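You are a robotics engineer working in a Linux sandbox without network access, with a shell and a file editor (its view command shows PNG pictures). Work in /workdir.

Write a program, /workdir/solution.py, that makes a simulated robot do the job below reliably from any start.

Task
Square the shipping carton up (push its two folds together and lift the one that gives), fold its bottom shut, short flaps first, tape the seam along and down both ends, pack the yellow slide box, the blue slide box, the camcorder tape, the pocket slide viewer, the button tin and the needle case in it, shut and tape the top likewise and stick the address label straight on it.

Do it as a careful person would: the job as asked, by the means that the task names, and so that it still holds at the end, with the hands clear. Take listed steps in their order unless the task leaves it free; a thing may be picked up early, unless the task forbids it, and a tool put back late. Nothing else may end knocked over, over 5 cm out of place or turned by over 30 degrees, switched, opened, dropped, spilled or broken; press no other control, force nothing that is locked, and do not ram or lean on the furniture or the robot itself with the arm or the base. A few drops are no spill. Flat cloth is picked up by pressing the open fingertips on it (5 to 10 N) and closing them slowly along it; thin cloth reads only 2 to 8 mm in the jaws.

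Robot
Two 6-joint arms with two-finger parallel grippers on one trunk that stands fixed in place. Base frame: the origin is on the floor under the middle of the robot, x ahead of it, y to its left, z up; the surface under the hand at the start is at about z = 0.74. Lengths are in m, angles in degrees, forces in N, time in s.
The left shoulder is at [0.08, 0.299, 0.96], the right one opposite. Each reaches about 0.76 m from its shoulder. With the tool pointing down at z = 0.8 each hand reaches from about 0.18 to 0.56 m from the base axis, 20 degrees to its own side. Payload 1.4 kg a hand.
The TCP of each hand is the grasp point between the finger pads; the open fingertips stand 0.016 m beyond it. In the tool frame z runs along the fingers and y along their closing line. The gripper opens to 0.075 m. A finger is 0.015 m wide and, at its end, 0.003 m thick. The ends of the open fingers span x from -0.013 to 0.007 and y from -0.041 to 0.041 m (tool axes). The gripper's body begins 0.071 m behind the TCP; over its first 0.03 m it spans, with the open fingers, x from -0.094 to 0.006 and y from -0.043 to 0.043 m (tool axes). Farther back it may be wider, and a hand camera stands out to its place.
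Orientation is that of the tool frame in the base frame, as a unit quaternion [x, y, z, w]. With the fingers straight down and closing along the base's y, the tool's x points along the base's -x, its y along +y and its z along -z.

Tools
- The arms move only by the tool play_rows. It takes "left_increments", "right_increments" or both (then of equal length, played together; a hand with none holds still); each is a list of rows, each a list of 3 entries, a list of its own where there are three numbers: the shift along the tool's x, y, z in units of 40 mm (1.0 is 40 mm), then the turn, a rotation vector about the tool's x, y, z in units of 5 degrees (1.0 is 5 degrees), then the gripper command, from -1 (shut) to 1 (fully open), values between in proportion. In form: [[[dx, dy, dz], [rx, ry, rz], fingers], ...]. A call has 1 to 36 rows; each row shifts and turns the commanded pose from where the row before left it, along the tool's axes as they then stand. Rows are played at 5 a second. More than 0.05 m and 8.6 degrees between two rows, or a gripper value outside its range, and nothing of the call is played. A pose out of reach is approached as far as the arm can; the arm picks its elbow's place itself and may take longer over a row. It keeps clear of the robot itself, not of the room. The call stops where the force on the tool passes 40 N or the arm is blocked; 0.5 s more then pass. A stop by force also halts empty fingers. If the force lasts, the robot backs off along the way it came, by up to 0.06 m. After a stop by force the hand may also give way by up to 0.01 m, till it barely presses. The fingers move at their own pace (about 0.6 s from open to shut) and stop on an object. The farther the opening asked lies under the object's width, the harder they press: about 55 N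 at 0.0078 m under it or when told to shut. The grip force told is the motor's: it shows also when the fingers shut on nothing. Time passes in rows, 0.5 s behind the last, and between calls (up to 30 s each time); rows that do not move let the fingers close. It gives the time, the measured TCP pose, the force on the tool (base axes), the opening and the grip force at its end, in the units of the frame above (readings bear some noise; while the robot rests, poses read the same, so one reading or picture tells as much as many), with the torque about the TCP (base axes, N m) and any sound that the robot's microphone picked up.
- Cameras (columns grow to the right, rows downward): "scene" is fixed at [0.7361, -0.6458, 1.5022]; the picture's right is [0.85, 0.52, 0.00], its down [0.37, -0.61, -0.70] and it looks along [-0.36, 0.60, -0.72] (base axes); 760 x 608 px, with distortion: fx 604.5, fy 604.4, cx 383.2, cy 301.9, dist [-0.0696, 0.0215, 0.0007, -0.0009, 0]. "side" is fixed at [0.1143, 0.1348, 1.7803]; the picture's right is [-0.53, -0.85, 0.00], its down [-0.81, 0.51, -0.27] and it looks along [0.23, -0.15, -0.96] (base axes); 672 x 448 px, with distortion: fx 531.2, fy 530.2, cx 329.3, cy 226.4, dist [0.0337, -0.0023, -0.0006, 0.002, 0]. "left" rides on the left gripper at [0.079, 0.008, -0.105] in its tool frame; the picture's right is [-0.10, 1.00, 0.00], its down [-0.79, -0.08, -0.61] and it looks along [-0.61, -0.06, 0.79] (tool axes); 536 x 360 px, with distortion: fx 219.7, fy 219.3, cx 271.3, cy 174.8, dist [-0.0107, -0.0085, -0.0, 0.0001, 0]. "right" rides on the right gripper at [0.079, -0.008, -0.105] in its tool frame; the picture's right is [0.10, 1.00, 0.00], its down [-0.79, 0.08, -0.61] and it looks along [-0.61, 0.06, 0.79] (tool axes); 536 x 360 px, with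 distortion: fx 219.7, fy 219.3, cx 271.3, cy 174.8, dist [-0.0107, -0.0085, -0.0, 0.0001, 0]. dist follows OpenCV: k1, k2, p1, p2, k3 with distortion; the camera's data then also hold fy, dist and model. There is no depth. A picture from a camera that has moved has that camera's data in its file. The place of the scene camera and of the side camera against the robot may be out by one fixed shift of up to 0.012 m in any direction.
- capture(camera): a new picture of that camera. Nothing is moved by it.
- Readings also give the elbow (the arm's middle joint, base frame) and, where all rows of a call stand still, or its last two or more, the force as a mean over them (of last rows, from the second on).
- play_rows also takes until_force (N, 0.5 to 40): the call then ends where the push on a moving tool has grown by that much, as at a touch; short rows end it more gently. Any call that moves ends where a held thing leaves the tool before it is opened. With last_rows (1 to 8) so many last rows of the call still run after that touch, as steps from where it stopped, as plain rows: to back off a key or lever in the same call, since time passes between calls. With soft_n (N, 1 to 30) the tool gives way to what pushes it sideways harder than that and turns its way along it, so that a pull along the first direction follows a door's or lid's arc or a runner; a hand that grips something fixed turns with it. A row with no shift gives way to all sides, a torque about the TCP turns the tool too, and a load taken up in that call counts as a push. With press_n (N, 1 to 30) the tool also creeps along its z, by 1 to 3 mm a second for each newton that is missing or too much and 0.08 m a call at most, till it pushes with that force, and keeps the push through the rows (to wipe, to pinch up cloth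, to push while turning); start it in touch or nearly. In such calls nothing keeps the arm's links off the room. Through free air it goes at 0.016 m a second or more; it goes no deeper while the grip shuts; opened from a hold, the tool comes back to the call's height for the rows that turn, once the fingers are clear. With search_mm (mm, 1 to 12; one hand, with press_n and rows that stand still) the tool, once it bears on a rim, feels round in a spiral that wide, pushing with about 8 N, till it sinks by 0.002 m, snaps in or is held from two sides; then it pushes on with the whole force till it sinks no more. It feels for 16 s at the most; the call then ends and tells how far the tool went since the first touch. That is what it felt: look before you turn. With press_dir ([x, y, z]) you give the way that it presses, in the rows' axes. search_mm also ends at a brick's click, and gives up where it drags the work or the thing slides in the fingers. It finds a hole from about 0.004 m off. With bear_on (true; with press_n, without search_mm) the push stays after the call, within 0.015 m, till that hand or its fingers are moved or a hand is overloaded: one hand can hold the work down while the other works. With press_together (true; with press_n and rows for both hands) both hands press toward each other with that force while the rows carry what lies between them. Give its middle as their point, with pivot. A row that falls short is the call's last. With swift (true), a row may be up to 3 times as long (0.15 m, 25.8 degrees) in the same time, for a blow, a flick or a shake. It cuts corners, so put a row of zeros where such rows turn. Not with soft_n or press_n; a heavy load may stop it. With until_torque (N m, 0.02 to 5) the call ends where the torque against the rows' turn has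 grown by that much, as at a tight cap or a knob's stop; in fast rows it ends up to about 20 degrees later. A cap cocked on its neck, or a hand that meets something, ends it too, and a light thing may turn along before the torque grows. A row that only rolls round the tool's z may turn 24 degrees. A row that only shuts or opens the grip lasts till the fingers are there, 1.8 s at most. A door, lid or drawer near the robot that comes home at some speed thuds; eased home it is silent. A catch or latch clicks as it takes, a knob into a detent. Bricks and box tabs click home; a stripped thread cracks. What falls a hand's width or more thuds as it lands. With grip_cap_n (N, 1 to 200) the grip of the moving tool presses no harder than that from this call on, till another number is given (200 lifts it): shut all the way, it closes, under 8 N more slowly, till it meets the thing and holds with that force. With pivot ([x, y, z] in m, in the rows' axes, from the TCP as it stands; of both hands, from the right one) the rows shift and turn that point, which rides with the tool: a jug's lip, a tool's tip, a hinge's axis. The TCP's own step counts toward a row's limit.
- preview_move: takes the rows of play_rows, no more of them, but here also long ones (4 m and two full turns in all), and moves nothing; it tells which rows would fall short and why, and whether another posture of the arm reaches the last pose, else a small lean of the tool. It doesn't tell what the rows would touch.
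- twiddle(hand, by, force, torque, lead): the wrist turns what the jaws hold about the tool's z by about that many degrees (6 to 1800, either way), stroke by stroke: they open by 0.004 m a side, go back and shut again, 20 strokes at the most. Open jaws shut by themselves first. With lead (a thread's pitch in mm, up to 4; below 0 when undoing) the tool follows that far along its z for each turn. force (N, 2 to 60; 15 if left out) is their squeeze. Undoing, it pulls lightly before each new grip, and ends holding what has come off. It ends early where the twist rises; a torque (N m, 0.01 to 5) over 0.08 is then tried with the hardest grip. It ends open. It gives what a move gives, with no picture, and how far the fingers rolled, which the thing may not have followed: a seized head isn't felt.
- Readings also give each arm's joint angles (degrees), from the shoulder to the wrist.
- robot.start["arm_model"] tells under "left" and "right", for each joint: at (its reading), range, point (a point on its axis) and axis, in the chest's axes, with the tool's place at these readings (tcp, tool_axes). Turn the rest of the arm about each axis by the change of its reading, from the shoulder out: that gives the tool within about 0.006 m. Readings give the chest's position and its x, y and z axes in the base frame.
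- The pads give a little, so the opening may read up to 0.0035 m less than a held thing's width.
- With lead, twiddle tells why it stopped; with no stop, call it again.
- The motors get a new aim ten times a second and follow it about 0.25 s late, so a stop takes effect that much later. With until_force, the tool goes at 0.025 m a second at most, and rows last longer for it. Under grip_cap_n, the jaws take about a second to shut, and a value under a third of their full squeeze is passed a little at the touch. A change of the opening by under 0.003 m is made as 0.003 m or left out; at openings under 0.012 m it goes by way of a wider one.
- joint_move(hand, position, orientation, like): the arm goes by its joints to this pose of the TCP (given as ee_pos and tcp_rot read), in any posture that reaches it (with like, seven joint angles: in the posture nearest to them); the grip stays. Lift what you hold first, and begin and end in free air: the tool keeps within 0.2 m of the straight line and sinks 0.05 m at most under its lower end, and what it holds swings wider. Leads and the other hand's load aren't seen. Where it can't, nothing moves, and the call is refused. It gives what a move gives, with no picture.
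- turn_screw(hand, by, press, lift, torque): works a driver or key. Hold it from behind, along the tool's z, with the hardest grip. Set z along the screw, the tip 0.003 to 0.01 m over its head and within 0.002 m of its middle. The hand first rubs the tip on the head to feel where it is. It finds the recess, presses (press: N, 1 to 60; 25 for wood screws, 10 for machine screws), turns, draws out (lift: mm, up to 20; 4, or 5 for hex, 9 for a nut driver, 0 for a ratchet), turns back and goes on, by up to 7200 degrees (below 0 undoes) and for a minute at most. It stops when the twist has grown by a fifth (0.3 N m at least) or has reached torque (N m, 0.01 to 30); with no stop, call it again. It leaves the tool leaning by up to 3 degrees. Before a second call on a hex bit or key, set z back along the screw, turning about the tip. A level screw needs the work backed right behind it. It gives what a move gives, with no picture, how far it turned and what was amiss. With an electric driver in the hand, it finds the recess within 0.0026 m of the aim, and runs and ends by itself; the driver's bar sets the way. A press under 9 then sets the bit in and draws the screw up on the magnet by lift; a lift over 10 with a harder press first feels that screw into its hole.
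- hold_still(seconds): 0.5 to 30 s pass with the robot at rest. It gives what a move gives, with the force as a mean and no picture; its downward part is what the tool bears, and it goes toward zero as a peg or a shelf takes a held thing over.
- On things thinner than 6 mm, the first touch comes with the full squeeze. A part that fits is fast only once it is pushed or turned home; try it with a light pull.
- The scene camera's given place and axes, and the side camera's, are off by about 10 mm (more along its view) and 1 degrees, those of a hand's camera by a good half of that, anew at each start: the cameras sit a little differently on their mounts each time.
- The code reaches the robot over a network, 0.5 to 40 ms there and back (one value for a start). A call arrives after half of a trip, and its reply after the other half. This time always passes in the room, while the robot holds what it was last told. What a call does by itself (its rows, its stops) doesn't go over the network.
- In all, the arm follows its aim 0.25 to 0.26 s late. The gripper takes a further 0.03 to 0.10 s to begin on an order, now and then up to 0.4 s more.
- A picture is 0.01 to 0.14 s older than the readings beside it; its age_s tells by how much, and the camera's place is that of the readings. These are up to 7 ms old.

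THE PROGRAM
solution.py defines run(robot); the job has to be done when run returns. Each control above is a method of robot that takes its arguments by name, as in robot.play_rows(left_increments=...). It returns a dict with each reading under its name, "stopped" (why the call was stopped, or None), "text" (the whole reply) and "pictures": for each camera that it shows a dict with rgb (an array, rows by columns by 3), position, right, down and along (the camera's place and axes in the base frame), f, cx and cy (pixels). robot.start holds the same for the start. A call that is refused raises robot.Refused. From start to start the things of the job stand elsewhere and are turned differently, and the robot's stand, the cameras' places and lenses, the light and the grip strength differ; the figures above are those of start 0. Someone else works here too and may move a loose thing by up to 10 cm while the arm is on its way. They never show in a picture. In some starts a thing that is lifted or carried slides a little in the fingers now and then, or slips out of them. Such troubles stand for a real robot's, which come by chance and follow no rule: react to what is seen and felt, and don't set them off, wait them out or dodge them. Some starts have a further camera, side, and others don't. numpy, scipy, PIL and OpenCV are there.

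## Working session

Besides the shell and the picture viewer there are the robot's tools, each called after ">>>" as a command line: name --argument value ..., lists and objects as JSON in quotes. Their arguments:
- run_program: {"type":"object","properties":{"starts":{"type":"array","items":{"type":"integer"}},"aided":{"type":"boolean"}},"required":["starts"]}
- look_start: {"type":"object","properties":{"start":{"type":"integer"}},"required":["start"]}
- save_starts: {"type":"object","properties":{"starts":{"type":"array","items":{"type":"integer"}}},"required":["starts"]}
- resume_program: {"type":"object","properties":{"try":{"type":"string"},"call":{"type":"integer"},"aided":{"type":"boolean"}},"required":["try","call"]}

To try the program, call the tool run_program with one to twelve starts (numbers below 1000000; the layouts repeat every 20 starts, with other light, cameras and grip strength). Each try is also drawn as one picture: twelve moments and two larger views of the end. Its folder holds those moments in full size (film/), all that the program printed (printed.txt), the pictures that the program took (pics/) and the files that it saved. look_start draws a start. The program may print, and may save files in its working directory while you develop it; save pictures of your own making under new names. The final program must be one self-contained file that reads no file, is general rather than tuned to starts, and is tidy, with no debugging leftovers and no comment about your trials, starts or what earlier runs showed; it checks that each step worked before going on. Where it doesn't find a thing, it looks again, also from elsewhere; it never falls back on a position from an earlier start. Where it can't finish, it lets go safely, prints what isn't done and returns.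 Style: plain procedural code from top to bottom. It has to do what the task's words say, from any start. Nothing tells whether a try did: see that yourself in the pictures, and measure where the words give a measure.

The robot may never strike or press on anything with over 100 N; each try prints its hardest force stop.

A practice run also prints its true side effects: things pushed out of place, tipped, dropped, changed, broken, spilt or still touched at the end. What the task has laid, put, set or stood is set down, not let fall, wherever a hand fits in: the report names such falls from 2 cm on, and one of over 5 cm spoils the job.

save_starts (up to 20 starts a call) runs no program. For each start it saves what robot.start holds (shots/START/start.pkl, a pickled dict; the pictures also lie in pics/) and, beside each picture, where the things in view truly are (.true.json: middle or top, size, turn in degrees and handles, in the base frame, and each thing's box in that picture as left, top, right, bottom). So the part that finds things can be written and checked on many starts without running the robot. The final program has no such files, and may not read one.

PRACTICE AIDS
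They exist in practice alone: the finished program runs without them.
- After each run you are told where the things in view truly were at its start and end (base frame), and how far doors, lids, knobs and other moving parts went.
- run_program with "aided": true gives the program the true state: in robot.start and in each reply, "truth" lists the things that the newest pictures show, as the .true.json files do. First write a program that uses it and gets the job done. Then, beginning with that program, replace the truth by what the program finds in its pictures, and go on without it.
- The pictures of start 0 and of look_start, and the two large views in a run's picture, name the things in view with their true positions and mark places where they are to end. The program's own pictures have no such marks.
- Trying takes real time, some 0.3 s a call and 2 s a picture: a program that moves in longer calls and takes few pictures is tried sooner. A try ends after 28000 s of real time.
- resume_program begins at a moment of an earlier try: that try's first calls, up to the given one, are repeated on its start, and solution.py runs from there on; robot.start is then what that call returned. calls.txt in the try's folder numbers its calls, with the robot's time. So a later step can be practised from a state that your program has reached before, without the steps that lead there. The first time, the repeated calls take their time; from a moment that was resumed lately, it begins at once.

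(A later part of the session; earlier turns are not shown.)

```bash
cd /workdir && ls && ls tries 2>/dev/null | tail -5; cat src/kin.py src/arm.py
```

```text
exp
pics
runs
shots
solution.py
src
start0
tools
v
import numpy as np
import cv2
from scipy.spatial.transform import Rotation as Rot
from scipy.optimize import least_squares

HANDS = ('left', 'right')
SIDE = {'left': 1.0, 'right': -1.0}
X, Y, Z = np.eye(3)
DOWN = np.diag([-1.0, 1.0, -1.0])
LIMITS = np.array([[-148, 148], [-88, 118], [-70, 85], [-88, 88], [-88, 88], [-118, 118]], float)
LINKS = np.array([[0.02, 0, 0], [0, 0, 0.264], [0.245, 0, 0.06], [0.074, 0, 0], [0.1663, 0, 0], [0, 0, -0.044]])
AXES = (Z, Y, Y, Y, Z, X)
TOOL_AT_ZERO = np.array([[0, 0, 1.0], [0, 1, 0], [-1, 0, 0]])


def vec(*a):
    return np.array(a, float)


def unit(v):
    return np.asarray(v, float) / np.linalg.norm(v)


def turn(axis, degrees):
    return cv2.Rodrigues(np.asarray(axis, float) * np.radians(degrees))[0]


def rotvec(R):
    return np.degrees(Rot.from_matrix(R).as_rotvec())


def frame(p, R=np.eye(3)):
    T = np.eye(4)
    T[:3, :3], T[:3, 3] = R, p
    return T


def inverse(T):
    return frame(-T[:3, :3].T @ T[:3, 3], T[:3, :3].T)


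def apply(T, points):
    return np.asarray(points, float) @ T[:3, :3].T + T[:3, 3]


def joints_of(reply, hand):
    q, s = reply[hand + '_joint angles'], -SIDE[hand]
    return vec(s * q[0], q[1], q[3] - 90, q[4], -s * (q[5] - 90), s * q[6])


def chain(hand, q):
    """Tool frame, joint points and joint axes for the joint angles q."""
    p, R = vec(0.06, 0.3 * SIDE[hand], 0.96), np.eye(3)
    points, axes = [], []
    for axis, link, angle in zip(AXES, LINKS, q):
        points.append(p)
        axes.append(R @ axis)
        R = R @ turn(axis, angle)
        p = p + R @ link
    return frame(p, R @ TOOL_AT_ZERO), np.array(points), np.array(axes)


def forward(hand, q):
    return chain(hand, q)[0]


def joints_for(hand, T):
    """Joint angles, elbow up, that put the tool at T."""
    z = T[:3, 2]
    w = T[:3, 3] - 0.1663 * z - 0.044 * T[:3, 0] - vec(0.06, 0.3 * SIDE[hand], 0.96)
    a1 = np.degrees(np.arctan2(w[1], w[0]))
    back = turn(Z, -a1)
    w, z = back @ w, back @ z
    pitch = np.arctan2(-z[2], z[0])
    if pitch < -np.pi / 2:
        pitch += 2 * np.pi
    a5 = np.degrees(np.arcsin(np.clip(z[1], -1, 1)))
    r, h = w[0] - 0.02 - 0.074 * np.cos(pitch), w[2] + 0.074 * np.sin(pitch)
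    upper, fore, d = 0.264, np.hypot(0.245, 0.06), np.hypot(r, h)
    bend = np.arccos(np.clip((d * d - upper ** 2 - fore ** 2) / (2 * upper * fore), -1, 1))
    a2 = np.degrees(np.arctan2(r, h) - np.arctan2(fore * np.sin(bend), upper + fore * np.cos(bend)))
    a3 = np.degrees(bend + np.arctan2(0.06, 0.245)) - 90
    pitch = np.degrees(pitch)
    rest = (turn(Z, a1) @ turn(Y, pitch) @ turn(Z, a5)).T @ T[:3, 1]
    return vec(a1, a2, a3, pitch - a2 - a3, a5, np.degrees(np.arctan2(rest[2], rest[1])))


def margin(hand, T):
    """Degrees that the nearest joint has left at the pose T."""
    q = joints_for(hand, T)
    return min((q - LIMITS[:, 0]).min(), (LIMITS[:, 1] - q).min())


def aim(yaw=0.0, lean=0.0, roll=0.0):
    """Tool axes: fingers leant from straight down toward the heading yaw, then rolled."""
    return turn(Z, yaw) @ turn(Y, -lean) @ DOWN @ turn(Z, roll)


# ---------------------------------------------------------------- moving the arms

MASSES = (0.12, 1.3, 0.85, 0.46, 0.37, 0.7)
FLEX = vec(0, 0.068, 0.02, 0.21, 0.18, 0)
PLAY = vec(0, 0.2, 0.17, 0.13, 0.12, 0)
DRAG = vec(0.57, 0.065, 0.04, 0.03, 0.14, 0.11)
FRICTION = vec(0.25, 0.6, 0.7, 0.55, 0.4, 0.4)
STIFFNESS = vec(80, 80, 80, 10, 10, 10)
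OPEN, SHUT = 1.0, -1.0
S = {}


class Failed(Exception):
    pass


def reading(reply, hand):
    return frame(reply[hand + '_ee_pos'], Rot.from_quat(reply[hand + '_tcp_rot']).as_matrix())


def begin(robot):
    S.update(robot=robot, reply=robot.start, fixed={}, mount={})
    S['command'] = {h: reading(robot.start, h) for h in HANDS}
    S['goal'] = {h: reading(robot.start, h) for h in HANDS}
    S['grip'] = {h: OPEN for h in HANDS}
    S['push'] = {h: np.zeros(3) for h in HANDS}
    S['load'] = {h: (np.zeros(3), np.zeros(3)) for h in HANDS}
    for key in ('offset', 'lead', 'way'):
        S[key] = {h: np.zeros(6) for h in HANDS}


def droop(hand, q):
    """How far the links give under their own weight, unseen by the motors."""
    T, P, A = chain(hand, q)
    middles = np.array([P[1], (P[1] + P[2]) / 2, (P[2] + P[3]) / 2, P[3] * 0.25 + P[4] * 0.75,
                        P[4] + 0.035 * T[:3, 2], P[4] + 0.08 * T[:3, 2]])
    arms = np.array([np.array(MASSES[j:]) @ (middles[j:] - P[j]) for j in range(6)])
    torque = (np.cross(arms, -9.81 * Z) * A).sum(1)
    return FLEX * torque + PLAY * np.tanh(torque / 0.1)


def link_angles(hand):
    """The joint angles behind the gears, but for the encoders' offsets."""
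    q = (joints_of(S['reply'], hand) + joints_for(hand, reading(S['reply'], hand))) / 2
    if abs(q - joints_of(S['reply'], hand)).max() > 0.3:
        q = joints_of(S['reply'], hand)
    trail = np.clip(q - joints_for(hand, S['command'][hand]), -1.5 * FRICTION, 1.5 * FRICTION)
    return q + droop(hand, q) + DRAG * trail


def pose(hand):
    return forward(hand, link_angles(hand) + S['offset'][hand])


def width(hand):
    return S['reply'][hand + '_width']


def opening(metres):
    return float(np.clip(metres / 0.0375 - 1, -1, 1))


def between(A, B, share):
    return frame(A[:3, 3] + share * (B[:3, 3] - A[:3, 3]), A[:3, :3] @ turn(rotvec(A[:3, :3].T @ B[:3, :3]), share))


def distance(A, B):
    return np.linalg.norm(A[:3, 3] - B[:3, 3]), np.linalg.norm(rotvec(A[:3, :3].T @ B[:3, :3]))


def play(commands, **options):
    """Send the commanded poses of one or both hands as rows."""
    count = len(next(iter(commands.values())))
    for first in range(0, count, 36):
        rows = {}
        for hand, poses in commands.items():
            rows[hand + '_increments'] = []
            for T, grip in poses[first:first + 36]:
                step = inverse(S['command'][hand]) @ T
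                rows[hand + '_increments'].append(
                    [(step[:3, 3] / 0.04).tolist(), (rotvec(step[:3, :3]) / 5).tolist(), float(grip)])
                S['command'][hand], S['grip'][hand] = T, grip
        S['reply'] = S['robot'].play_rows(**rows, **options)
        short = [hand for hand in commands if f'{hand} hand out of reach' in S['reply']['text']]
        stopped = S['reply']['stopped']
        for hand in commands if stopped else short:
            S['command'][hand] = reading(S['reply'], hand)
            if not stopped:
                anchor(hand)
            S['lead'][hand], S['way'][hand] = np.zeros(6), np.zeros(6)
            S['goal'][hand], S['push'][hand] = pose(hand), np.zeros(3)
        if stopped or short:
            return stopped or 'out of reach'
    return None


def anchor(hand):
    """Make the robot's commanded pose the one kept here."""
    T = S['command'][hand]
    S['reply'] = S['robot'].joint_move(hand=hand, position=T[:3, 3].tolist(), like=S['reply'][hand + '_joint angles'],
                                       orientation=Rot.from_matrix(T[:3, :3]).as_quat().tolist())


def give(hand, q, force, at=(0, 0, 0.016)):
    """The degrees by which the joints' aims must lead for the hand to push with the force at a point of the tool."""
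    T, P, A = chain(hand, q)
    return np.degrees((np.cross(apply(T, at) - P, force) * A).sum(1) / STIFFNESS)


def move(paths, speed=0.2, spin=36.0, grip=None, push=None, wait=0, least=1, **options):
    """Take the hands together through their lists of true poses."""
    paths = {h: [p] if isinstance(p, np.ndarray) and p.ndim == 2 else list(p) for h, p in paths.items()}
    legs = max(len(p) for p in paths.values())
    paths = {h: [S['goal'][h]] + p + p[-1:] * (legs - len(p)) for h, p in paths.items()}
    commands = {h: [] for h in paths}
    last = {h: (joints_for(h, S['goal'][h]), S['command'][h]) for h in paths}
    push = {h: np.asarray((push or {}).get(h, np.zeros(3)), float) for h in paths}
    for leg in range(legs):
        far, angle = np.max([distance(p[leg], p[leg + 1]) for p in paths.values()], 0)
        count = int(max(least, np.ceil(5 * far / speed - 0.05), np.ceil(5 * angle / spin - 0.05)))
        for i in range(count):
            aims = {}
            for h, p in paths.items():
                q = joints_for(h, between(p[leg], p[leg + 1], (i + 1) / count))
                if np.any(q < LIMITS[:, 0] - 8) or np.any(q > LIMITS[:, 1] + 8) or q[2] < -76:
                    raise Failed(f'the {h} arm cannot reach a pose on its way (joints {q.round()})')
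                S['way'][h] = np.clip(S['way'][h] + (q - last[h][0]) / 0.4, -1, 1)
                force = S['push'][h] + (push[h] - S['push'][h]) * (leg + (i + 1) / count) / legs
                motor = (q - S['offset'][h] - droop(h, q) + S['lead'][h] + FRICTION * S['way'][h]
                         + give(h, q, force) + give(h, q, *S['load'][h]))
                aims[h] = q, forward(h, np.clip(motor, LIMITS[:, 0] + 0.5, LIMITS[:, 1] - 0.5))
            far, angle = np.max([distance(last[h][1], aims[h][1]) for h in paths], 0)
            parts = int(max(1, np.ceil(far / 0.049), np.ceil(angle / 8.5)))
            for h in paths:
                fingers = S['grip'][h] if grip is None else grip.get(h, S['grip'][h])
                commands[h] += [(between(last[h][1], aims[h][1], (k + 1) / parts), fingers) for k in range(parts)]
            last = aims
    for h, p in paths.items():
        S['goal'][h], S['push'][h] = p[-1], push[h]
        commands[h] += commands[h][-1:] * wait
    return play(commands, **options)


def settle(hands, within=0.0015, tries=5):
    """Take out what the soft joints fall short of the goal."""
    for _ in range(tries):
        short = {h: S['goal'][h][:3, 3] - pose(h)[:3, 3] for h in hands}
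        off = [h for h in hands if np.any(abs(short[h]) > within)]
        if not off:
            return
        for h in off:
            beyond = shifted(S['goal'][h], np.clip(short[h], -0.008, 0.008))
            S['lead'][h] = S['lead'][h] + joints_for(h, beyond) - joints_for(h, S['goal'][h])
        move({h: S['goal'][h] for h in off})


def go(hand, path, grip=None, exact=False, **options):
    stopped = move({hand: path}, grip=None if grip is None else {hand: grip}, **options)
    if exact and not stopped:
        settle([hand])
    return stopped


def fingers(hand, grip, **options):
    return play({hand: [(S['command'][hand], grip)] * 2}, **options)


def relax(hand):
    S['lead'][hand] = np.zeros(6)


def shifted(T, *by):
    return frame(T[:3, 3] + np.ravel(by), T[:3, :3])


def tip(point, R):
    """The pose that has the fingertips at the point."""
    return frame(np.asarray(point) - 0.016 * R[:, 2], R)


def swing(goals, grip=None, **options):
    """Go through free air by the joints' shortest way."""
    paths = {}
    for h, T in goals.items():
        a, b = joints_for(h, S['goal'][h]), joints_for(h, T)
        paths[h] = a, b
    count = int(max(abs(b - a).max() for a, b in paths.values()) / 14) + 1
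    return move({h: [forward(h, q) for q in np.linspace(a, b, count + 1)[1:]] for h, (a, b) in paths.items()},
                grip=grip, **options)
```

```bash
cd /workdir && cat src/see.py src/dbg.py tools/mk.py tools/lib.py tools/sv.py exp/e9.py
```

```text
# ---------------------------------------------------------------- cameras

def given_place(picture):
    u, _, v = np.linalg.svd(np.array([picture['right'], picture['down'], picture['along']], float).T)
    return frame(picture['position'], u @ v)


def look(camera):
    """A new picture, with the camera's true place under 'T'."""
    picture = dict(S['robot'].capture(camera=camera)['pictures'][camera], name=camera)
    picture['T'] = S['fixed'].get(camera, given_place(picture))
    if camera in HANDS:
        picture['q'] = link_angles(camera)
        if camera not in S['mount']:
            S['mount'][camera] = inverse(reading(S['reply'], camera)) @ picture['T']
        picture['T'] = pose(camera) @ S['mount'][camera]
    return picture


def lens(picture):
    K = np.array([[picture['f'], 0, picture['cx']], [0, picture.get('fy', picture['f']), picture['cy']], [0, 0, 1]])
    return K, np.array(picture.get('dist', np.zeros(5)), float)


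def project(picture, points):
    K, (k1, k2, p1, p2, k3) = lens(picture)
    c = apply(inverse(picture['T']), points)
    depth = np.maximum(c[..., 2], 1e-3)
    x, y = c[..., 0] / depth, c[..., 1] / depth
    r = np.minimum(x * x + y * y, 10)
    s = 1 + k1 * r + k2 * r * r + k3 * r ** 3
    u = (x * s + 2 * p1 * x * y + p2 * (r + 2 * x * x)) * K[0, 0] + K[0, 2]
    v = (y * s + p1 * (r + 2 * y * y) + 2 * p2 * x * y) * K[1, 1] + K[1, 2]
    unseen = (c[..., 2] < 0.01) | (r > 1.5 * (K[0, 2] ** 2 + K[1, 2] ** 2) / K[0, 0] ** 2)
    return np.where(unseen[..., None], -99.0, np.stack([u, v], -1))


def bearings(picture, pixels):
    n = cv2.undistortPoints(np.asarray(pixels, float).reshape(-1, 1, 2), *lens(picture)).reshape(-1, 2)
    rays = np.c_[n, np.ones(len(n))]
    return rays / np.linalg.norm(rays, axis=1, keepdims=True)


def on_plane(picture, pixels, height):
    rays, eye = bearings(picture, pixels) @ picture['T'][:3, :3].T, picture['T'][:3, 3]
    return eye + rays * ((height - eye[2]) / np.minimum(rays[:, 2:], -1e-3))


def grid(x0, x1, y0, y1, z, step):
    x, y = np.meshgrid(np.arange(x1, x0, -step), np.arange(y1, y0, -step), indexing='ij')
    return np.stack([x, y, np.full(x.shape, z)], -1)


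def sample(picture, points, image=None):
    return cv2.remap(picture['rgb'] if image is None else image, project(picture, points).astype(np.float32),
                     None, cv2.INTER_LINEAR)


def features(picture, mask):
    """SIFT points of the picture itself and of the table as seen from above."""
    sift = cv2.SIFT_create(nfeatures=600, contrastThreshold=0.015, edgeThreshold=8, enable_precise_upscale=True)
    grey = cv2.cvtColor(picture['rgb'], cv2.COLOR_RGB2GRAY)
    plan = grid(0.1, 0.7, -0.75, 0.65, 0.755, 0.0016)
    seen = cv2.erode(sample(picture, plan, mask), np.ones((13, 13), np.uint8))
    pixels, marks = [np.zeros((0, 2))], [np.zeros((0, 128), np.float32)]
    for flat, image, allowed in ((False, grey, mask), (True, sample(picture, plan, grey), seen)):
        points, found = sift.detectAndCompute(image, allowed)
        small = [p.size < 14 for p in points]
        if any(small):
            uv = np.array([p.pt for p in points])[small]
            if flat:
                uv = project(picture, plan[0, 0] - 0.0016 * np.c_[uv[:, 1], uv[:, 0], np.zeros(len(uv))])
            pixels.append(uv)
            marks.append(found[small])
    pixels, marks = np.vstack(pixels), np.vstack(marks)
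    return pixels, bearings(picture, pixels), np.sqrt(marks / marks.sum(1, keepdims=True))


def matches(first, second, A, B):
    """Bearings of the points that two pictures, taken at about A and B, have in common."""
    alike = first[2] @ second[2].T
    j = alike.argmax(1)
    best = alike.max(1)
    i = np.nonzero((best > 0.92) & (alike.max(0)[j] == best))[0]
    j = j[i]
    same = abs(second[0][j][:, None] - second[0]).sum(2) < 4
    clear = 1 - best[i] < 0.7 * (1 - np.where(same, 0, alike[i]).max(1, initial=0))
    a, b = first[1][i[clear]], second[1][j[clear]]
    ra, rb, base = a @ A[:3, :3].T, b @ B[:3, :3].T, unit(B[:3, 3] - A[:3, 3])
    normal = np.cross(base, ra)
    likely = (abs((normal * rb).sum(1)) < 0.22 * np.linalg.norm(normal, axis=1)) & (ra @ base > rb @ base - 0.2)
    a, b = a[likely], b[likely]
    if len(a) >= 14:
        good = cv2.findEssentialMat(a[:, :2] / a[:, 2:], b[:, :2] / b[:, 2:], np.eye(3), cv2.RANSAC, 0.99, 0.0045)[1]
        if good is not None and np.count_nonzero(good) >= 12:
            return a[good.ravel() > 0], b[good.ravel() > 0]
    return a[:0], b[:0]


def epipolar(places, I, J, a, b, focal):
    """Pixels by which matched bearings miss each other."""
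    ra, rb = np.einsum('nij,nj->ni', places[I, :3, :3], a), np.einsum('nij,nj->ni', places[J, :3, :3], b)
    base = places[J, :3, 3] - places[I, :3, 3]
    ca, cb = np.cross(base, ra), np.cross(base, rb)
    return (ra * cb).sum(1) / np.sqrt((cb * cb).sum(1) / focal[I] ** 2 + (ca * ca).sum(1) / focal[J] ** 2)


def finger_marks(pictures):
    """Mask of what the open hand leaves free in its own pictures, and the pixels of its two tips."""
    light = np.percentile([p['rgb'][..., 0] for p in pictures], 65, axis=0).astype(np.float32)
    dark, bright = np.percentile(light[120:200, 170:370], [4, 70])
    _, labels = cv2.connectedComponents((light < (dark + bright) / 2).astype(np.uint8))
    hand = labels == np.bincount(labels[260:][labels[260:] > 0]).argmax()
    tips = []
    for left in (150, 268):
        v, u = np.nonzero(hand[:, left:left + 118])
        top, column = v.min() - 5, int(u[v < v.min() + 2].mean()) + left - 7
        patch = cv2.resize(light[top:top + 14, column:column + 15], None, fx=4, fy=4, interpolation=cv2.INTER_CUBIC)
        v, u = np.nonzero(patch < np.percentile(patch, [4, 70]).mean())
        tips.append([(u[v < v.min() + 8].mean() + 0.5) / 4 - 0.5 + column, v.min() / 4 - 0.5 + top])
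    hand[285:, 100:440] = True
    return cv2.erode((~hand).astype(np.uint8) * 255, np.ones((11, 11), np.uint8)), np.array(tips)


def calibrate(pictures):
    """Fit the encoders' offsets and the cameras' true places to pictures of the resting table."""
    fixed = [p['name'] for p in pictures if p['name'] not in HANDS]
    own = {h: [p for p in pictures if p['name'] == h] for h in HANDS}
    marks = {h: finger_marks(own[h]) for h in HANDS}
    S['free'] = {h: marks[h][0] for h in HANDS}
    found = [features(p, S['free'].get(p['name'], np.full(p['rgb'].shape[:2], 255, np.uint8))) for p in pictures]
    pairs = [(i, j, *matches(found[i], found[j], pictures[i]['T'], pictures[j]['T']))
             for i in range(len(pictures)) for j in range(i)]
    I, J = (np.concatenate([np.full(len(p[2]), p[k]) for p in pairs]) for k in (0, 1))
    a, b = (np.vstack([p[k] for p in pairs]) for k in (2, 3))
    focal = np.array([p['f'] for p in pictures])
    spread = np.array([2, 1, 1, 3, 3, 4, 0.005, 0.005, 0.01, 0.5, 0.5, 0.5] * 2
                      + [0.015, 0.015, 0.02, 1, 1, 1] * len(fixed))

    def nudged(T, by):
        return T @ frame(by[:3], turn(by[3:6], 1))

    def unpack(x):
        x = x * spread
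        return ({h: x[12 * k:12 * k + 6] for k, h in enumerate(HANDS)},
                {h: nudged(S['mount'][h], x[12 * k + 6:]) for k, h in enumerate(HANDS)},
                {p['name']: nudged(p['T'], x[24 + 6 * fixed.index(p['name']):]) for p in pictures if p['name'] in fixed})

    def misses(x):
        offset, mount, stands = unpack(x)
        places = np.array([stands[p['name']] if p['name'] in fixed else
                           forward(p['name'], p['q'] + offset[p['name']]) @ mount[p['name']] for p in pictures])
        tips = [project(dict(own[h][0], T=mount[h]), [[0.0047, -0.0395, 0.016], [0.0047, 0.0395, 0.016]])
                - marks[h][1] for h in HANDS]
        return np.r_[epipolar(places, I, J, a, b, focal), np.ravel(tips)]

    x = np.zeros(len(spread))
    for scale in (40, 20, 10, 5, 3, 2, 1.5, 1.5, 1.5):
        miss = misses(x)
        weight = np.r_[np.full(len(I), 0.35), np.full(8, 2.0)] / np.sqrt(1 + (miss / scale) ** 2) ** 1.5
        slopes = np.array([(misses(x + 1e-3 * e) - miss) / 1e-3 for e in np.eye(len(x))]) * weight
        x -= np.linalg.solve(slopes @ slopes.T + np.eye(len(x)), slopes @ (miss * weight) + x)
    miss = misses(x)
    S['offset'], S['mount'], S['fixed'] = unpack(x)
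    for h in HANDS:
        S['goal'][h] = pose(h)
    return np.count_nonzero(abs(miss) < 1), np.median(abs(miss)), miss[-8:]


# Tool place (y toward the hand's own side), heading, lean and roll of the calibration views.
SURVEY = ((0.30, 0.22, 0.99, -10, 5, 50), (0.33, 0.33, 0.93, 0, -12, 0), (0.45, 0.25, 0.98, -60, 25, 0),
          (0.44, 0.05, 0.94, -80, 10, -40), (0.40, -0.05, 1.08, -45, 35, -50), (0.33, -0.08, 0.93, -50, 10, 10),
          (0.33, 0.02, 0.96, 30, 25, 0), (0.28, 0.10, 0.95, -40, -8, -30), (0.28, 0.30, 0.98, -50, 35, -40),
          (0.36, 0.27, 0.95, 60, 8, -10), (0.27, 0.33, 1.0, 0, 0, -20))
PARK = {h: frame([0.27, 0.30 * SIDE[h], 1.07], aim(0, 25)) for h in HANDS}


def survey():
    pictures = []
    move(PARK)
    for hand in HANDS:
        s = SIDE[hand]
        for x, y, z, yaw, lean, roll in SURVEY:
            go(hand, frame([x, s * y, z], aim(s * yaw, lean, s * roll)), wait=2)
            pictures.append(look(hand))
        go(hand, PARK[hand], wait=2)
        pictures.append(look(hand))
    return pictures + [look(name) for name in S['robot'].start['pictures'] if name not in HANDS]

import pickle,base64,zlib,time
np.set_printoptions(precision=3,suppress=True,linewidth=200)
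class Counter:
    def __init__(s,robot,n): s.r=robot; s.n=n; s.start=robot.start; s.Refused=robot.Refused; s.truth={}
    def __getattr__(s,k):
        def f(**a):
            out=getattr(s.r,k)(**a); s.n+=1
            if out.get('stopped'): print('  STOP',s.n,out['stopped'][:200])
            for line in out['text'].split('\n'):
                if any(w in line for w in ('sound','short','heard','note')): print('  TXT',s.n,line[:200])
            if k=='capture':
                for t in out.get('truth',[]): s.truth[t['name']]=t
            return out
        return f
def check(name):
    pickle.dump(({k:v for k,v in S.items() if k!='robot'},S['robot'].n),open(f'ck_{name}.pkl','wb'))
    print('CHECK',name,S['robot'].n,'t',S['reply']['t'])
NSNAP=[0]
def snap(name,cams=('scene','side'),say=True):
    S['robot'].truth={}; out=[]
    for c in cams:
        p=look(c); cv2.imwrite(f'snap_{NSNAP[0]:02d}_{name}_{c}.png',p['rgb'][...,::-1]); out.append(p)
    T=S['robot'].truth
    pickle.dump((out,T,{h:pose(h) for h in HANDS},{k:v for k,v in S['reply'].items() if k not in('pictures','truth')}),open(f'snap_{NSNAP[0]:02d}_{name}.pkl','wb'))
    if say:
        c=T.get('shipping carton',{})
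        print(NSNAP[0],name,c.get('centre'),c.get('yaw'),c.get('tilt'),' '.join(''.join(w[0] for w in n.split()[2:])+'=%d'%t['now'] for n,t in T.items() if 'now' in t))
    NSNAP[0]+=1
    return T
def tell(*hands):
    for h in hands:
        P=pose(h); G=S['goal'][h]
        print('   ',h,P[:3,3],'err',((P[:3,3]-G[:3,3])*1000).round(1),rotvec(P[:3,:3]@G[:3,:3].T).round(1),'F',S['reply'][h+'_ft_force'],'w',width(h))
def start(robot):
    if STATE is None:
        begin(Counter(robot,0)); S['truth0']={t['name']:t for t in robot.start.get('truth',[])}
        return None
    st,n=pickle.loads(zlib.decompress(base64.b64decode(STATE)))
    begin(robot); S.update(st); S['robot']=Counter(robot,n)
    S.setdefault('push',{h:np.zeros(3) for h in HANDS})
    S.setdefault('load',{h:(np.zeros(3),np.zeros(3)) for h in HANDS})
    return STAGE
def force(h,at=(0,0,0.016)):
    q=link_angles(h)-droop(h,link_angles(h)); T,P,A=chain(h,q+S['offset'][h])
    tau=np.radians(joints_for(h,S['command'][h])-q-give(h,q,*S['load'][h]))*STIFFNESS
    J=np.cross(A,apply(T,at)-P); w=1/(np.radians(FRICTION)*STIFFNESS)
    return np.linalg.lstsq(J*w[:,None],tau*w,rcond=None)[0].round(1)
import sys,pickle,base64,zlib,os,glob
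parts=[p for p in ['kin','arm','see','find','job','dbg'] if os.path.exists(f'src/{p}.py')]
s=''.join(open(f'src/{p}.py').read() for p in parts)
if len(sys.argv)>2:
    d=glob.glob(f'runs/{sys.argv[2]}*')[0]
    raw=open(f'{d}/ck_{sys.argv[3]}.pkl','rb').read(); st,n=pickle.loads(raw)
    st['reply']={k:v for k,v in st['reply'].items() if k!='pictures'}
    s+=f"STATE={base64.b64encode(zlib.compress(pickle.dumps((st,n))))!r}\nSTAGE={sys.argv[3]!r}\n"; print('resume',d,n)
else: s+="STATE=None\n"
s+=open(sys.argv[1]).read()
open('solution.py','w').write(s); compile(s,'solution.py','exec')
import sys,pickle,glob,os,json
sys.path.insert(0,'/workdir/tools')
from mont import montage
for _p in ['kin','arm','see','find','job']:
    if os.path.exists(f'/workdir/src/{_p}.py'): exec(compile(open(f'/workdir/src/{_p}.py').read(),_p+'.py','exec'))
np.set_printoptions(precision=3,suppress=True,linewidth=200)
def rd(r): return glob.glob(f'/workdir/runs/{r}*')[0]
def snaps(r,pat='*'): return [pickle.load(open(f,'rb')) for f in sorted(glob.glob(f'{rd(r)}/snap_{pat}.pkl'))]
def plan(p,x0,x1,y0,y1,z,step,tick=0.02,T=np.eye(4)):
    im=sample(p,apply(T,grid(x0,x1,y0,y1,z,step)))[...,::-1].copy()
    for x in np.arange(np.ceil(x0/tick)*tick,x1,tick):
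        cv2.putText(im,'%d'%round(x*1000),(0,int((x1-x)/step)+4),0,0.4,(255,0,0),1)
        for y in np.arange(np.ceil(y0/tick)*tick,y1,tick):
            cv2.circle(im,(int(round((y1-y)/step)),int(round((x1-x)/step))),1,(255,255,0),-1)
    for y in np.arange(np.ceil(y0/tick)*tick,y1,tick): cv2.putText(im,'%d'%round(y*1000),(int((y1-y)/step)-12,10),0,0.4,(255,0,0),1)
    return im
def survey_of(r):
    st,n=pickle.load(open(rd(r)+'/ck_cal.pkl','rb')); S.update(st)
    pics,_=pickle.load(open(rd(r)+'/survey.pkl','rb'))
    for p in pics: p['T']=S['fixed'][p['name']] if p['name'] in S['fixed'] else forward(p['name'],p['q']+S['offset'][p['name']])@S['mount'][p['name']]
    return pics
def tri(obs):
    H=np.zeros((3,3)); g=np.zeros(3)
    for p,uv in obs:
        r=p['T'][:3,:3]@bearings(p,uv)[0]; A=np.eye(3)-np.outer(r,r); H+=A; g+=A@p['T'][:3,3]
    return np.linalg.solve(H,g)
def cloud(pics):
    F=[features(p,S['free'].get(p['name'],np.full(p['rgb'].shape[:2],255,np.uint8))) for p in pics]; out=[]
    for i in range(len(pics)):
        for j in range(i):
            A,B=pics[i]['T'],pics[j]['T']; a,b=matches(F[i],F[j],A,B)
            if len(a)==0: continue
            ra,rb=a@A[:3,:3].T,b@B[:3,:3].T; d=B[:3,3]-A[:3,3]; c=(ra*rb).sum(1)
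            s=(ra@d-c*(rb@d))/(1-c*c); t=(c*(ra@d)-rb@d)/(1-c*c); P=A[:3,3]+ra*s[:,None]; Q=B[:3,3]+rb*t[:,None]
            k=(c<0.96)&(np.linalg.norm(P-Q,axis=1)<0.002); out.append(np.c_[(P+Q)[k]/2,np.tile([i,j],(k.sum(),1))])
    return np.vstack(out)
def truth_of(i):
    T={}
    for f in glob.glob(f'/workdir/shots/{i}/pics/*.true.json'):
        d=json.load(open(f))
        for t in (d if isinstance(d,list) else d['things']): T[t['name']]=t
    return T
# sv.py run pattern [cols width] [cx cy cz r]: montage of snaps, cropped about a point
exec(open('/workdir/tools/lib.py').read())
r,pat=sys.argv[1:3]; cols=int(sys.argv[3]); w=int(sys.argv[4]); ims=[];labs=[]
fs=sorted(sum([glob.glob(f'{rd(r)}/snap_{q}.png') for q in pat.split(',')],[]))
for f in fs:
    base,cam=f[:-4].rsplit('_',1); p=[q for q in pickle.load(open(base+'.pkl','rb'))[0] if q['name']==cam][0]
    im=p['rgb'][...,::-1].copy()
    if cam in HANDS: im=cv2.resize(cv2.rotate(im,cv2.ROTATE_180)[:,28:508],(w,w*3//4),interpolation=cv2.INTER_CUBIC)
    elif len(sys.argv)>5:
        c=np.array(sys.argv[5:8],float); u=project(p,c); k=w/(2*float(sys.argv[8])*p['f']/np.linalg.norm(c-p['T'][:3,3]))
        im=cv2.warpAffine(im,np.array([[k,0,w/2-k*u[0]],[0,k,w*3/8-k*u[1]]]),(w,w*3//4),flags=cv2.INTER_CUBIC)
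    ims.append((255*(im/255.)**0.8).astype(np.uint8)); labs.append(os.path.basename(base)[5:])
montage(ims,'/workdir/v/m.png',cols,w,labs)
ROLLER=vec(0.142,-0.037,0)
def gun_at(p,head,b):
    R=turn(Z,head)@turn(Y,b)@turn(X,90)
    return frame(p-R@ROLLER,R)
def gs(name,cams=('scene','side')):
    T=snap(name,cams); g=T.get('red tape gun',{}); G=pose('right')@inverse(S['H'])
    print('   gun',g.get('centre'),g.get('yaw'),g.get('tilt'),'exp',G[:3,3],'roller',apply(G,ROLLER),'F',force('right',apply(inverse(S['H']),ROLLER)),S['reply']['right_ft_force'],S['reply']['right_wrist_torque'],'w',width('right'),[n for n in T if 'tape' in n and n not in('red tape gun','camcorder tape')])
def run(robot):
    st=start(robot)
    cx,cy,_=S['truth0']['shipping carton']['centre']
    head=-90; u=turn(Z,head)@X; p=vec(0.40,cy-0.15,0.773); R='right'
    def load(w): S['load'][R]=(vec(0,0,w),apply(inverse(S['H']),[0.02,0,0]))
    if st=='cal':
        anchor(R)
        G=frame([0.354,-0.315,0.778],turn(Z,5)); H=S['H']=frame([-0.045,-0.017,-0.002],aim(0,0))
        swing({R:shifted(G@H,0,0,0.07)},grip={R:opening(0.05)})
        go(R,G@H,speed=0.06,exact=True); gs('at',[R,'scene'])
        fingers(R,SHUT); print(S['reply']['right_grasp_force']); gs('grip',['scene'])
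        relax(R); go(R,shifted(G@H,0,0,0.12),speed=0.06); gs('lift',['scene',R]); print(force(R,apply(inverse(H),[0.03,0,0]))); tell(R)
        load(5)
        G=frame([0.33,-0.12,0.790],turn(Z,110))
        go(R,[shifted(G@H,0,0,0.08),G@H],speed=0.08); load(0); go(R,shifted(G@H,0,0,-0.003)); fingers(R,opening(0.05)); go(R,shifted(G@H,0,0,0.08))
        g=snap('parked')['red tape gun']; print(g); G=frame(g['centre'],turn(Z,g['yaw']))
        H=S['H']=frame([-0.04,-0.017,-0.002],aim(0,10,180))
        swing({R:shifted(G@H,0,0,0.08)}); go(R,G@H,speed=0.06,exact=True); fingers(R,SHUT); gs('grip',[R,'scene'])
        relax(R); load(5); go(R,shifted(G@H,0,0,0.14),speed=0.06)
        swing({R:gun_at(p+0.05*Z,head,70)@H},speed=0.12,spin=25); settle([R]); gs('over',[R,'scene']); tell(R)
        check('over')
    H=S['H']
    go(R,gun_at(p,head,70)@H,speed=0.04); gs('touch')
    move({R:S['goal'][R]},push={R:[0,0,-6]},least=3); gs('press')
    for d in (0.02,0.05,0.1):
        go(R,gun_at(p-u*d,head,70)@H,speed=0.04,push={R:[0,0,-6]}); gs('roll',[R,'scene'])
    check('rolled')
    go(R,gun_at(p-u*0.13+Z*0.02,head,70)@H,speed=0.04); gs('up',[R,'scene'])
    go(R,gun_at(p-u*0.15,head,100)@H,speed=0.04); gs('up',[R,'scene'])
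    for b in (120,135,145):
        go(R,gun_at(p-u*0.18,head,b)@H,speed=0.06,push={R:[0,0,-4]}); gs('b%d'%b,[R,'scene'])
    go(R,gun_at(p-u*0.21,head,145)@H,speed=0.04,push={R:[0,0,-4]}); gs('pull',[R,'scene'])
    go(R,gun_at(p-u*0.21+Z*0.05,head,130)@H,speed=0.04); gs('off',[R,'scene','side'])
```

```bash
cd /workdir && cat runs/017*/printed.txt | tail -40; ls runs/017*/ ; python3 tools/sv.py 017 '*_scene' 4 450 0.38 -0.05 0.82 0.25
```

```text
3 parked [0.313, 0.042, 0.755] -90.0 2 rtf=0 rw=2 btf=0 bw=178 rbf=0
{'name': 'red tape gun', 'centre': [0.32, -0.106, 0.789], 'size': [0.307, 0.125, 0.058], 'yaw': 108.0, 'tilt': 2, 'foot_top_z': [0.755, 0.824], 'handles': [[0.365, -0.189, 0.786]]}
4 grip [0.313, 0.042, 0.755] -90.0 2 rw=2 bw=178 rtf=0 btf=0 rbf=0
   gun [0.318, -0.106, 0.789] 107.0 2 exp [ 0.322 -0.106  0.789] roller [0.313 0.04  0.788] F [ 0.4 -0.9  0.9] [-0.9, 0.7, 1.7] [0.03, -0.15, 0.05] w 0.022 []
5 over [0.313, 0.043, 0.751] -90.0 0 btf=0 rtf=0 bw=178 rw=2 ftf=0
   gun [0.399, -0.1, 0.966] -93.0 90 exp [ 0.4   -0.094  0.968] roller [ 0.403 -0.104  0.822] F [ 1.8 -0.5 -1.6] [-0.6, 0.3, -3.0] [0.17, 0.0, -0.02] w 0.0216 []
    right [ 0.401 -0.065  1.   ] err [-0.5 -0.4 -0.5] [ 1.4 -1.2  0. ] F [-0.6, 0.3, -3.0] w 0.0216
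CHECK over 88 t 112.3
6 touch [0.313, 0.042, 0.755] -90.0 2 btf=0 rtf=0 bw=178 ftf=0 rw=2
   gun [0.402, -0.099, 0.923] -89.0 91 exp [ 0.403 -0.092  0.925] roller [ 0.41  -0.1    0.779] F [ 2.2 -0.6 -4.8] [-1.1, 0.1, 0.3] [0.0, 0.16, 0.03] w 0.0216 []
7 press [0.313, 0.042, 0.755] -90.0 2 btf=0 rtf=0 bw=178 ftf=0 rw=2
   gun [0.402, -0.099, 0.923] -89.0 91 exp [ 0.403 -0.092  0.925] roller [ 0.41  -0.101  0.779] F [  1.5  -0.8 -11.3] [-1.0, -0.2, 6.2] [-0.05, 0.0, -0.02] w 0.0216 []
8 roll [0.313, 0.042, 0.755] -90.0 2 btf=0 rtf=0 bw=178 ftf=0 ltf=0
   gun [0.404, -0.092, 0.923] -93.0 90 exp [ 0.406 -0.084  0.925] roller [ 0.41  -0.1    0.779] F [-2.7  1.  -9.1] [0.6, -3.0, 6.2] [-0.26, -0.01, 0.07] w 0.0216 []
9 roll [0.313, 0.042, 0.755] -90.0 2 btf=0 ftf=0 ltf=0 bw=178 rtf=0
   gun [0.402, -0.07, 0.923] -95.0 90 exp [ 0.403 -0.062  0.924] roller [ 0.405 -0.085  0.779] F [ -1.7   1.5 -10.6] [-0.3, -3.4, 6.6] [-0.56, 0.14, 0.05] w 0.0216 []
10 roll [0.313, 0.043, 0.751] -90.0 0 ftf=0 ltf=0 lw=2 btf=0 bw=178
   gun [0.403, -0.02, 0.923] -96.0 90 exp [ 0.403 -0.012  0.924] roller [ 0.404 -0.037  0.78 ] F [ -0.8   1.2 -10.7] [-0.4, -2.7, 8.9] [-0.56, 0.15, 0.11] w 0.0216 []
CHECK rolled 103 t 120.5
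11 up [0.313, 0.043, 0.751] -90.0 0 ltf=0 ftf=0 lw=2 btf=0 lbf=0
   gun [0.405, 0.024, 0.927] -95.0 89 exp [0.403 0.031 0.93 ] roller [0.405 0.019 0.784] F [-1.   0.1 -1.4] [-0.6, -2.0, -3.5] [0.19, -0.03, -0.05] w 0.0216 []
12 up [0.313, 0.043, 0.751] -90.0 0 ftf=0 btf=0 ltf=0 bw=178 lw=2
   gun [0.403, -0.023, 0.9] 89.0 90 exp [ 0.403 -0.018  0.903] roller [0.406 0.048 0.772] F [ 1.5  0.9 -2.8] [0.8, 3.3, -4.8] [0.07, 0.02, -0.01] w 0.0216 []
13 b120 [0.313, 0.043, 0.751] -90.0 0 btf=0 ftf=0 bw=178 rtf=0 ltf=0
   gun [0.397, -0.038, 0.866] 92.0 89 exp [ 0.397 -0.034  0.869] roller [0.396 0.072 0.767] F [ 1.9  2.3 -5. ] [0.1, 0.7, -0.2] [0.14, 0.0, -0.01] w 0.0216 []
14 b135 [0.313, 0.043, 0.751] -90.0 0 btf=0 rtf=0 bw=178 rw=2 ftf=0
   gun [0.397, -0.061, 0.847] 90.0 90 exp [ 0.396 -0.057  0.85 ] roller [0.398 0.072 0.78 ] F [ 2.8  4.2 -5.5] [-0.1, -1.1, 2.6] [-0.11, 0.24, 0.05] w 0.0216 []
Traceback (most recent call last):
  File "solution.py", line 565, in run
    go(R,gun_at(p-u*0.18,head,b)@H,speed=0.06,push={R:[0,0,-4]}); gs('b%d'%b,[R,'scene'])
    ~~^^^^^^^^^^^^^^^^^^^^^^^^^^^^^^^^^^^^^^^^^^^^^^^^^^^^^^^^^^
  File "solution.py", line 256, in go
    stopped = move({hand: path}, grip=None if grip is None else {hand: grip}, **options)
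  File "solution.py", line 224, in move
    raise Failed(f'the {h} arm cannot reach a pose on its way (joints {q.round()})')
<run_path>.Failed: the right arm cannot reach a pose on its way (joints [ 41.  35.  69. -96. -33.  56.])
calls.txt
ck_over.pkl
ck_rolled.pkl
film
film.png
pics
printed.txt
snap_00_at.pkl
snap_00_at_right.png
snap_00_at_scene.png
snap_01_grip.pkl
snap_01_grip_scene.png
snap_02_lift.pkl
snap_02_lift_right.png
snap_02_lift_scene.png
snap_03_parked.pkl
snap_03_parked_scene.png
snap_03_parked_side.png
snap_04_grip.pkl
snap_04_grip_right.png
snap_04_grip_scene.png
snap_05_over.pkl
snap_05_over_right.png
snap_05_over_scene.png
snap_06_touch.pkl
snap_06_touch_scene.png
snap_06_touch_side.png
snap_07_press.pkl
snap_07_press_scene.png
snap_07_press_side.png
snap_08_roll.pkl
snap_08_roll_right.png
snap_08_roll_scene.png
snap_09_roll.pkl
snap_09_roll_right.png
snap_09_roll_scene.png
snap_10_roll.pkl
snap_10_roll_right.png
snap_10_roll_scene.png
snap_11_up.pkl
snap_11_up_right.png
snap_11_up_scene.png
snap_12_up.pkl
snap_12_up_right.png
snap_12_up_scene.png
snap_13_b120.pkl
snap_13_b120_right.png
snap_13_b120_scene.png
snap_14_b135.pkl
snap_14_b135_right.png
snap_14_b135_scene.png
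solution.py
```

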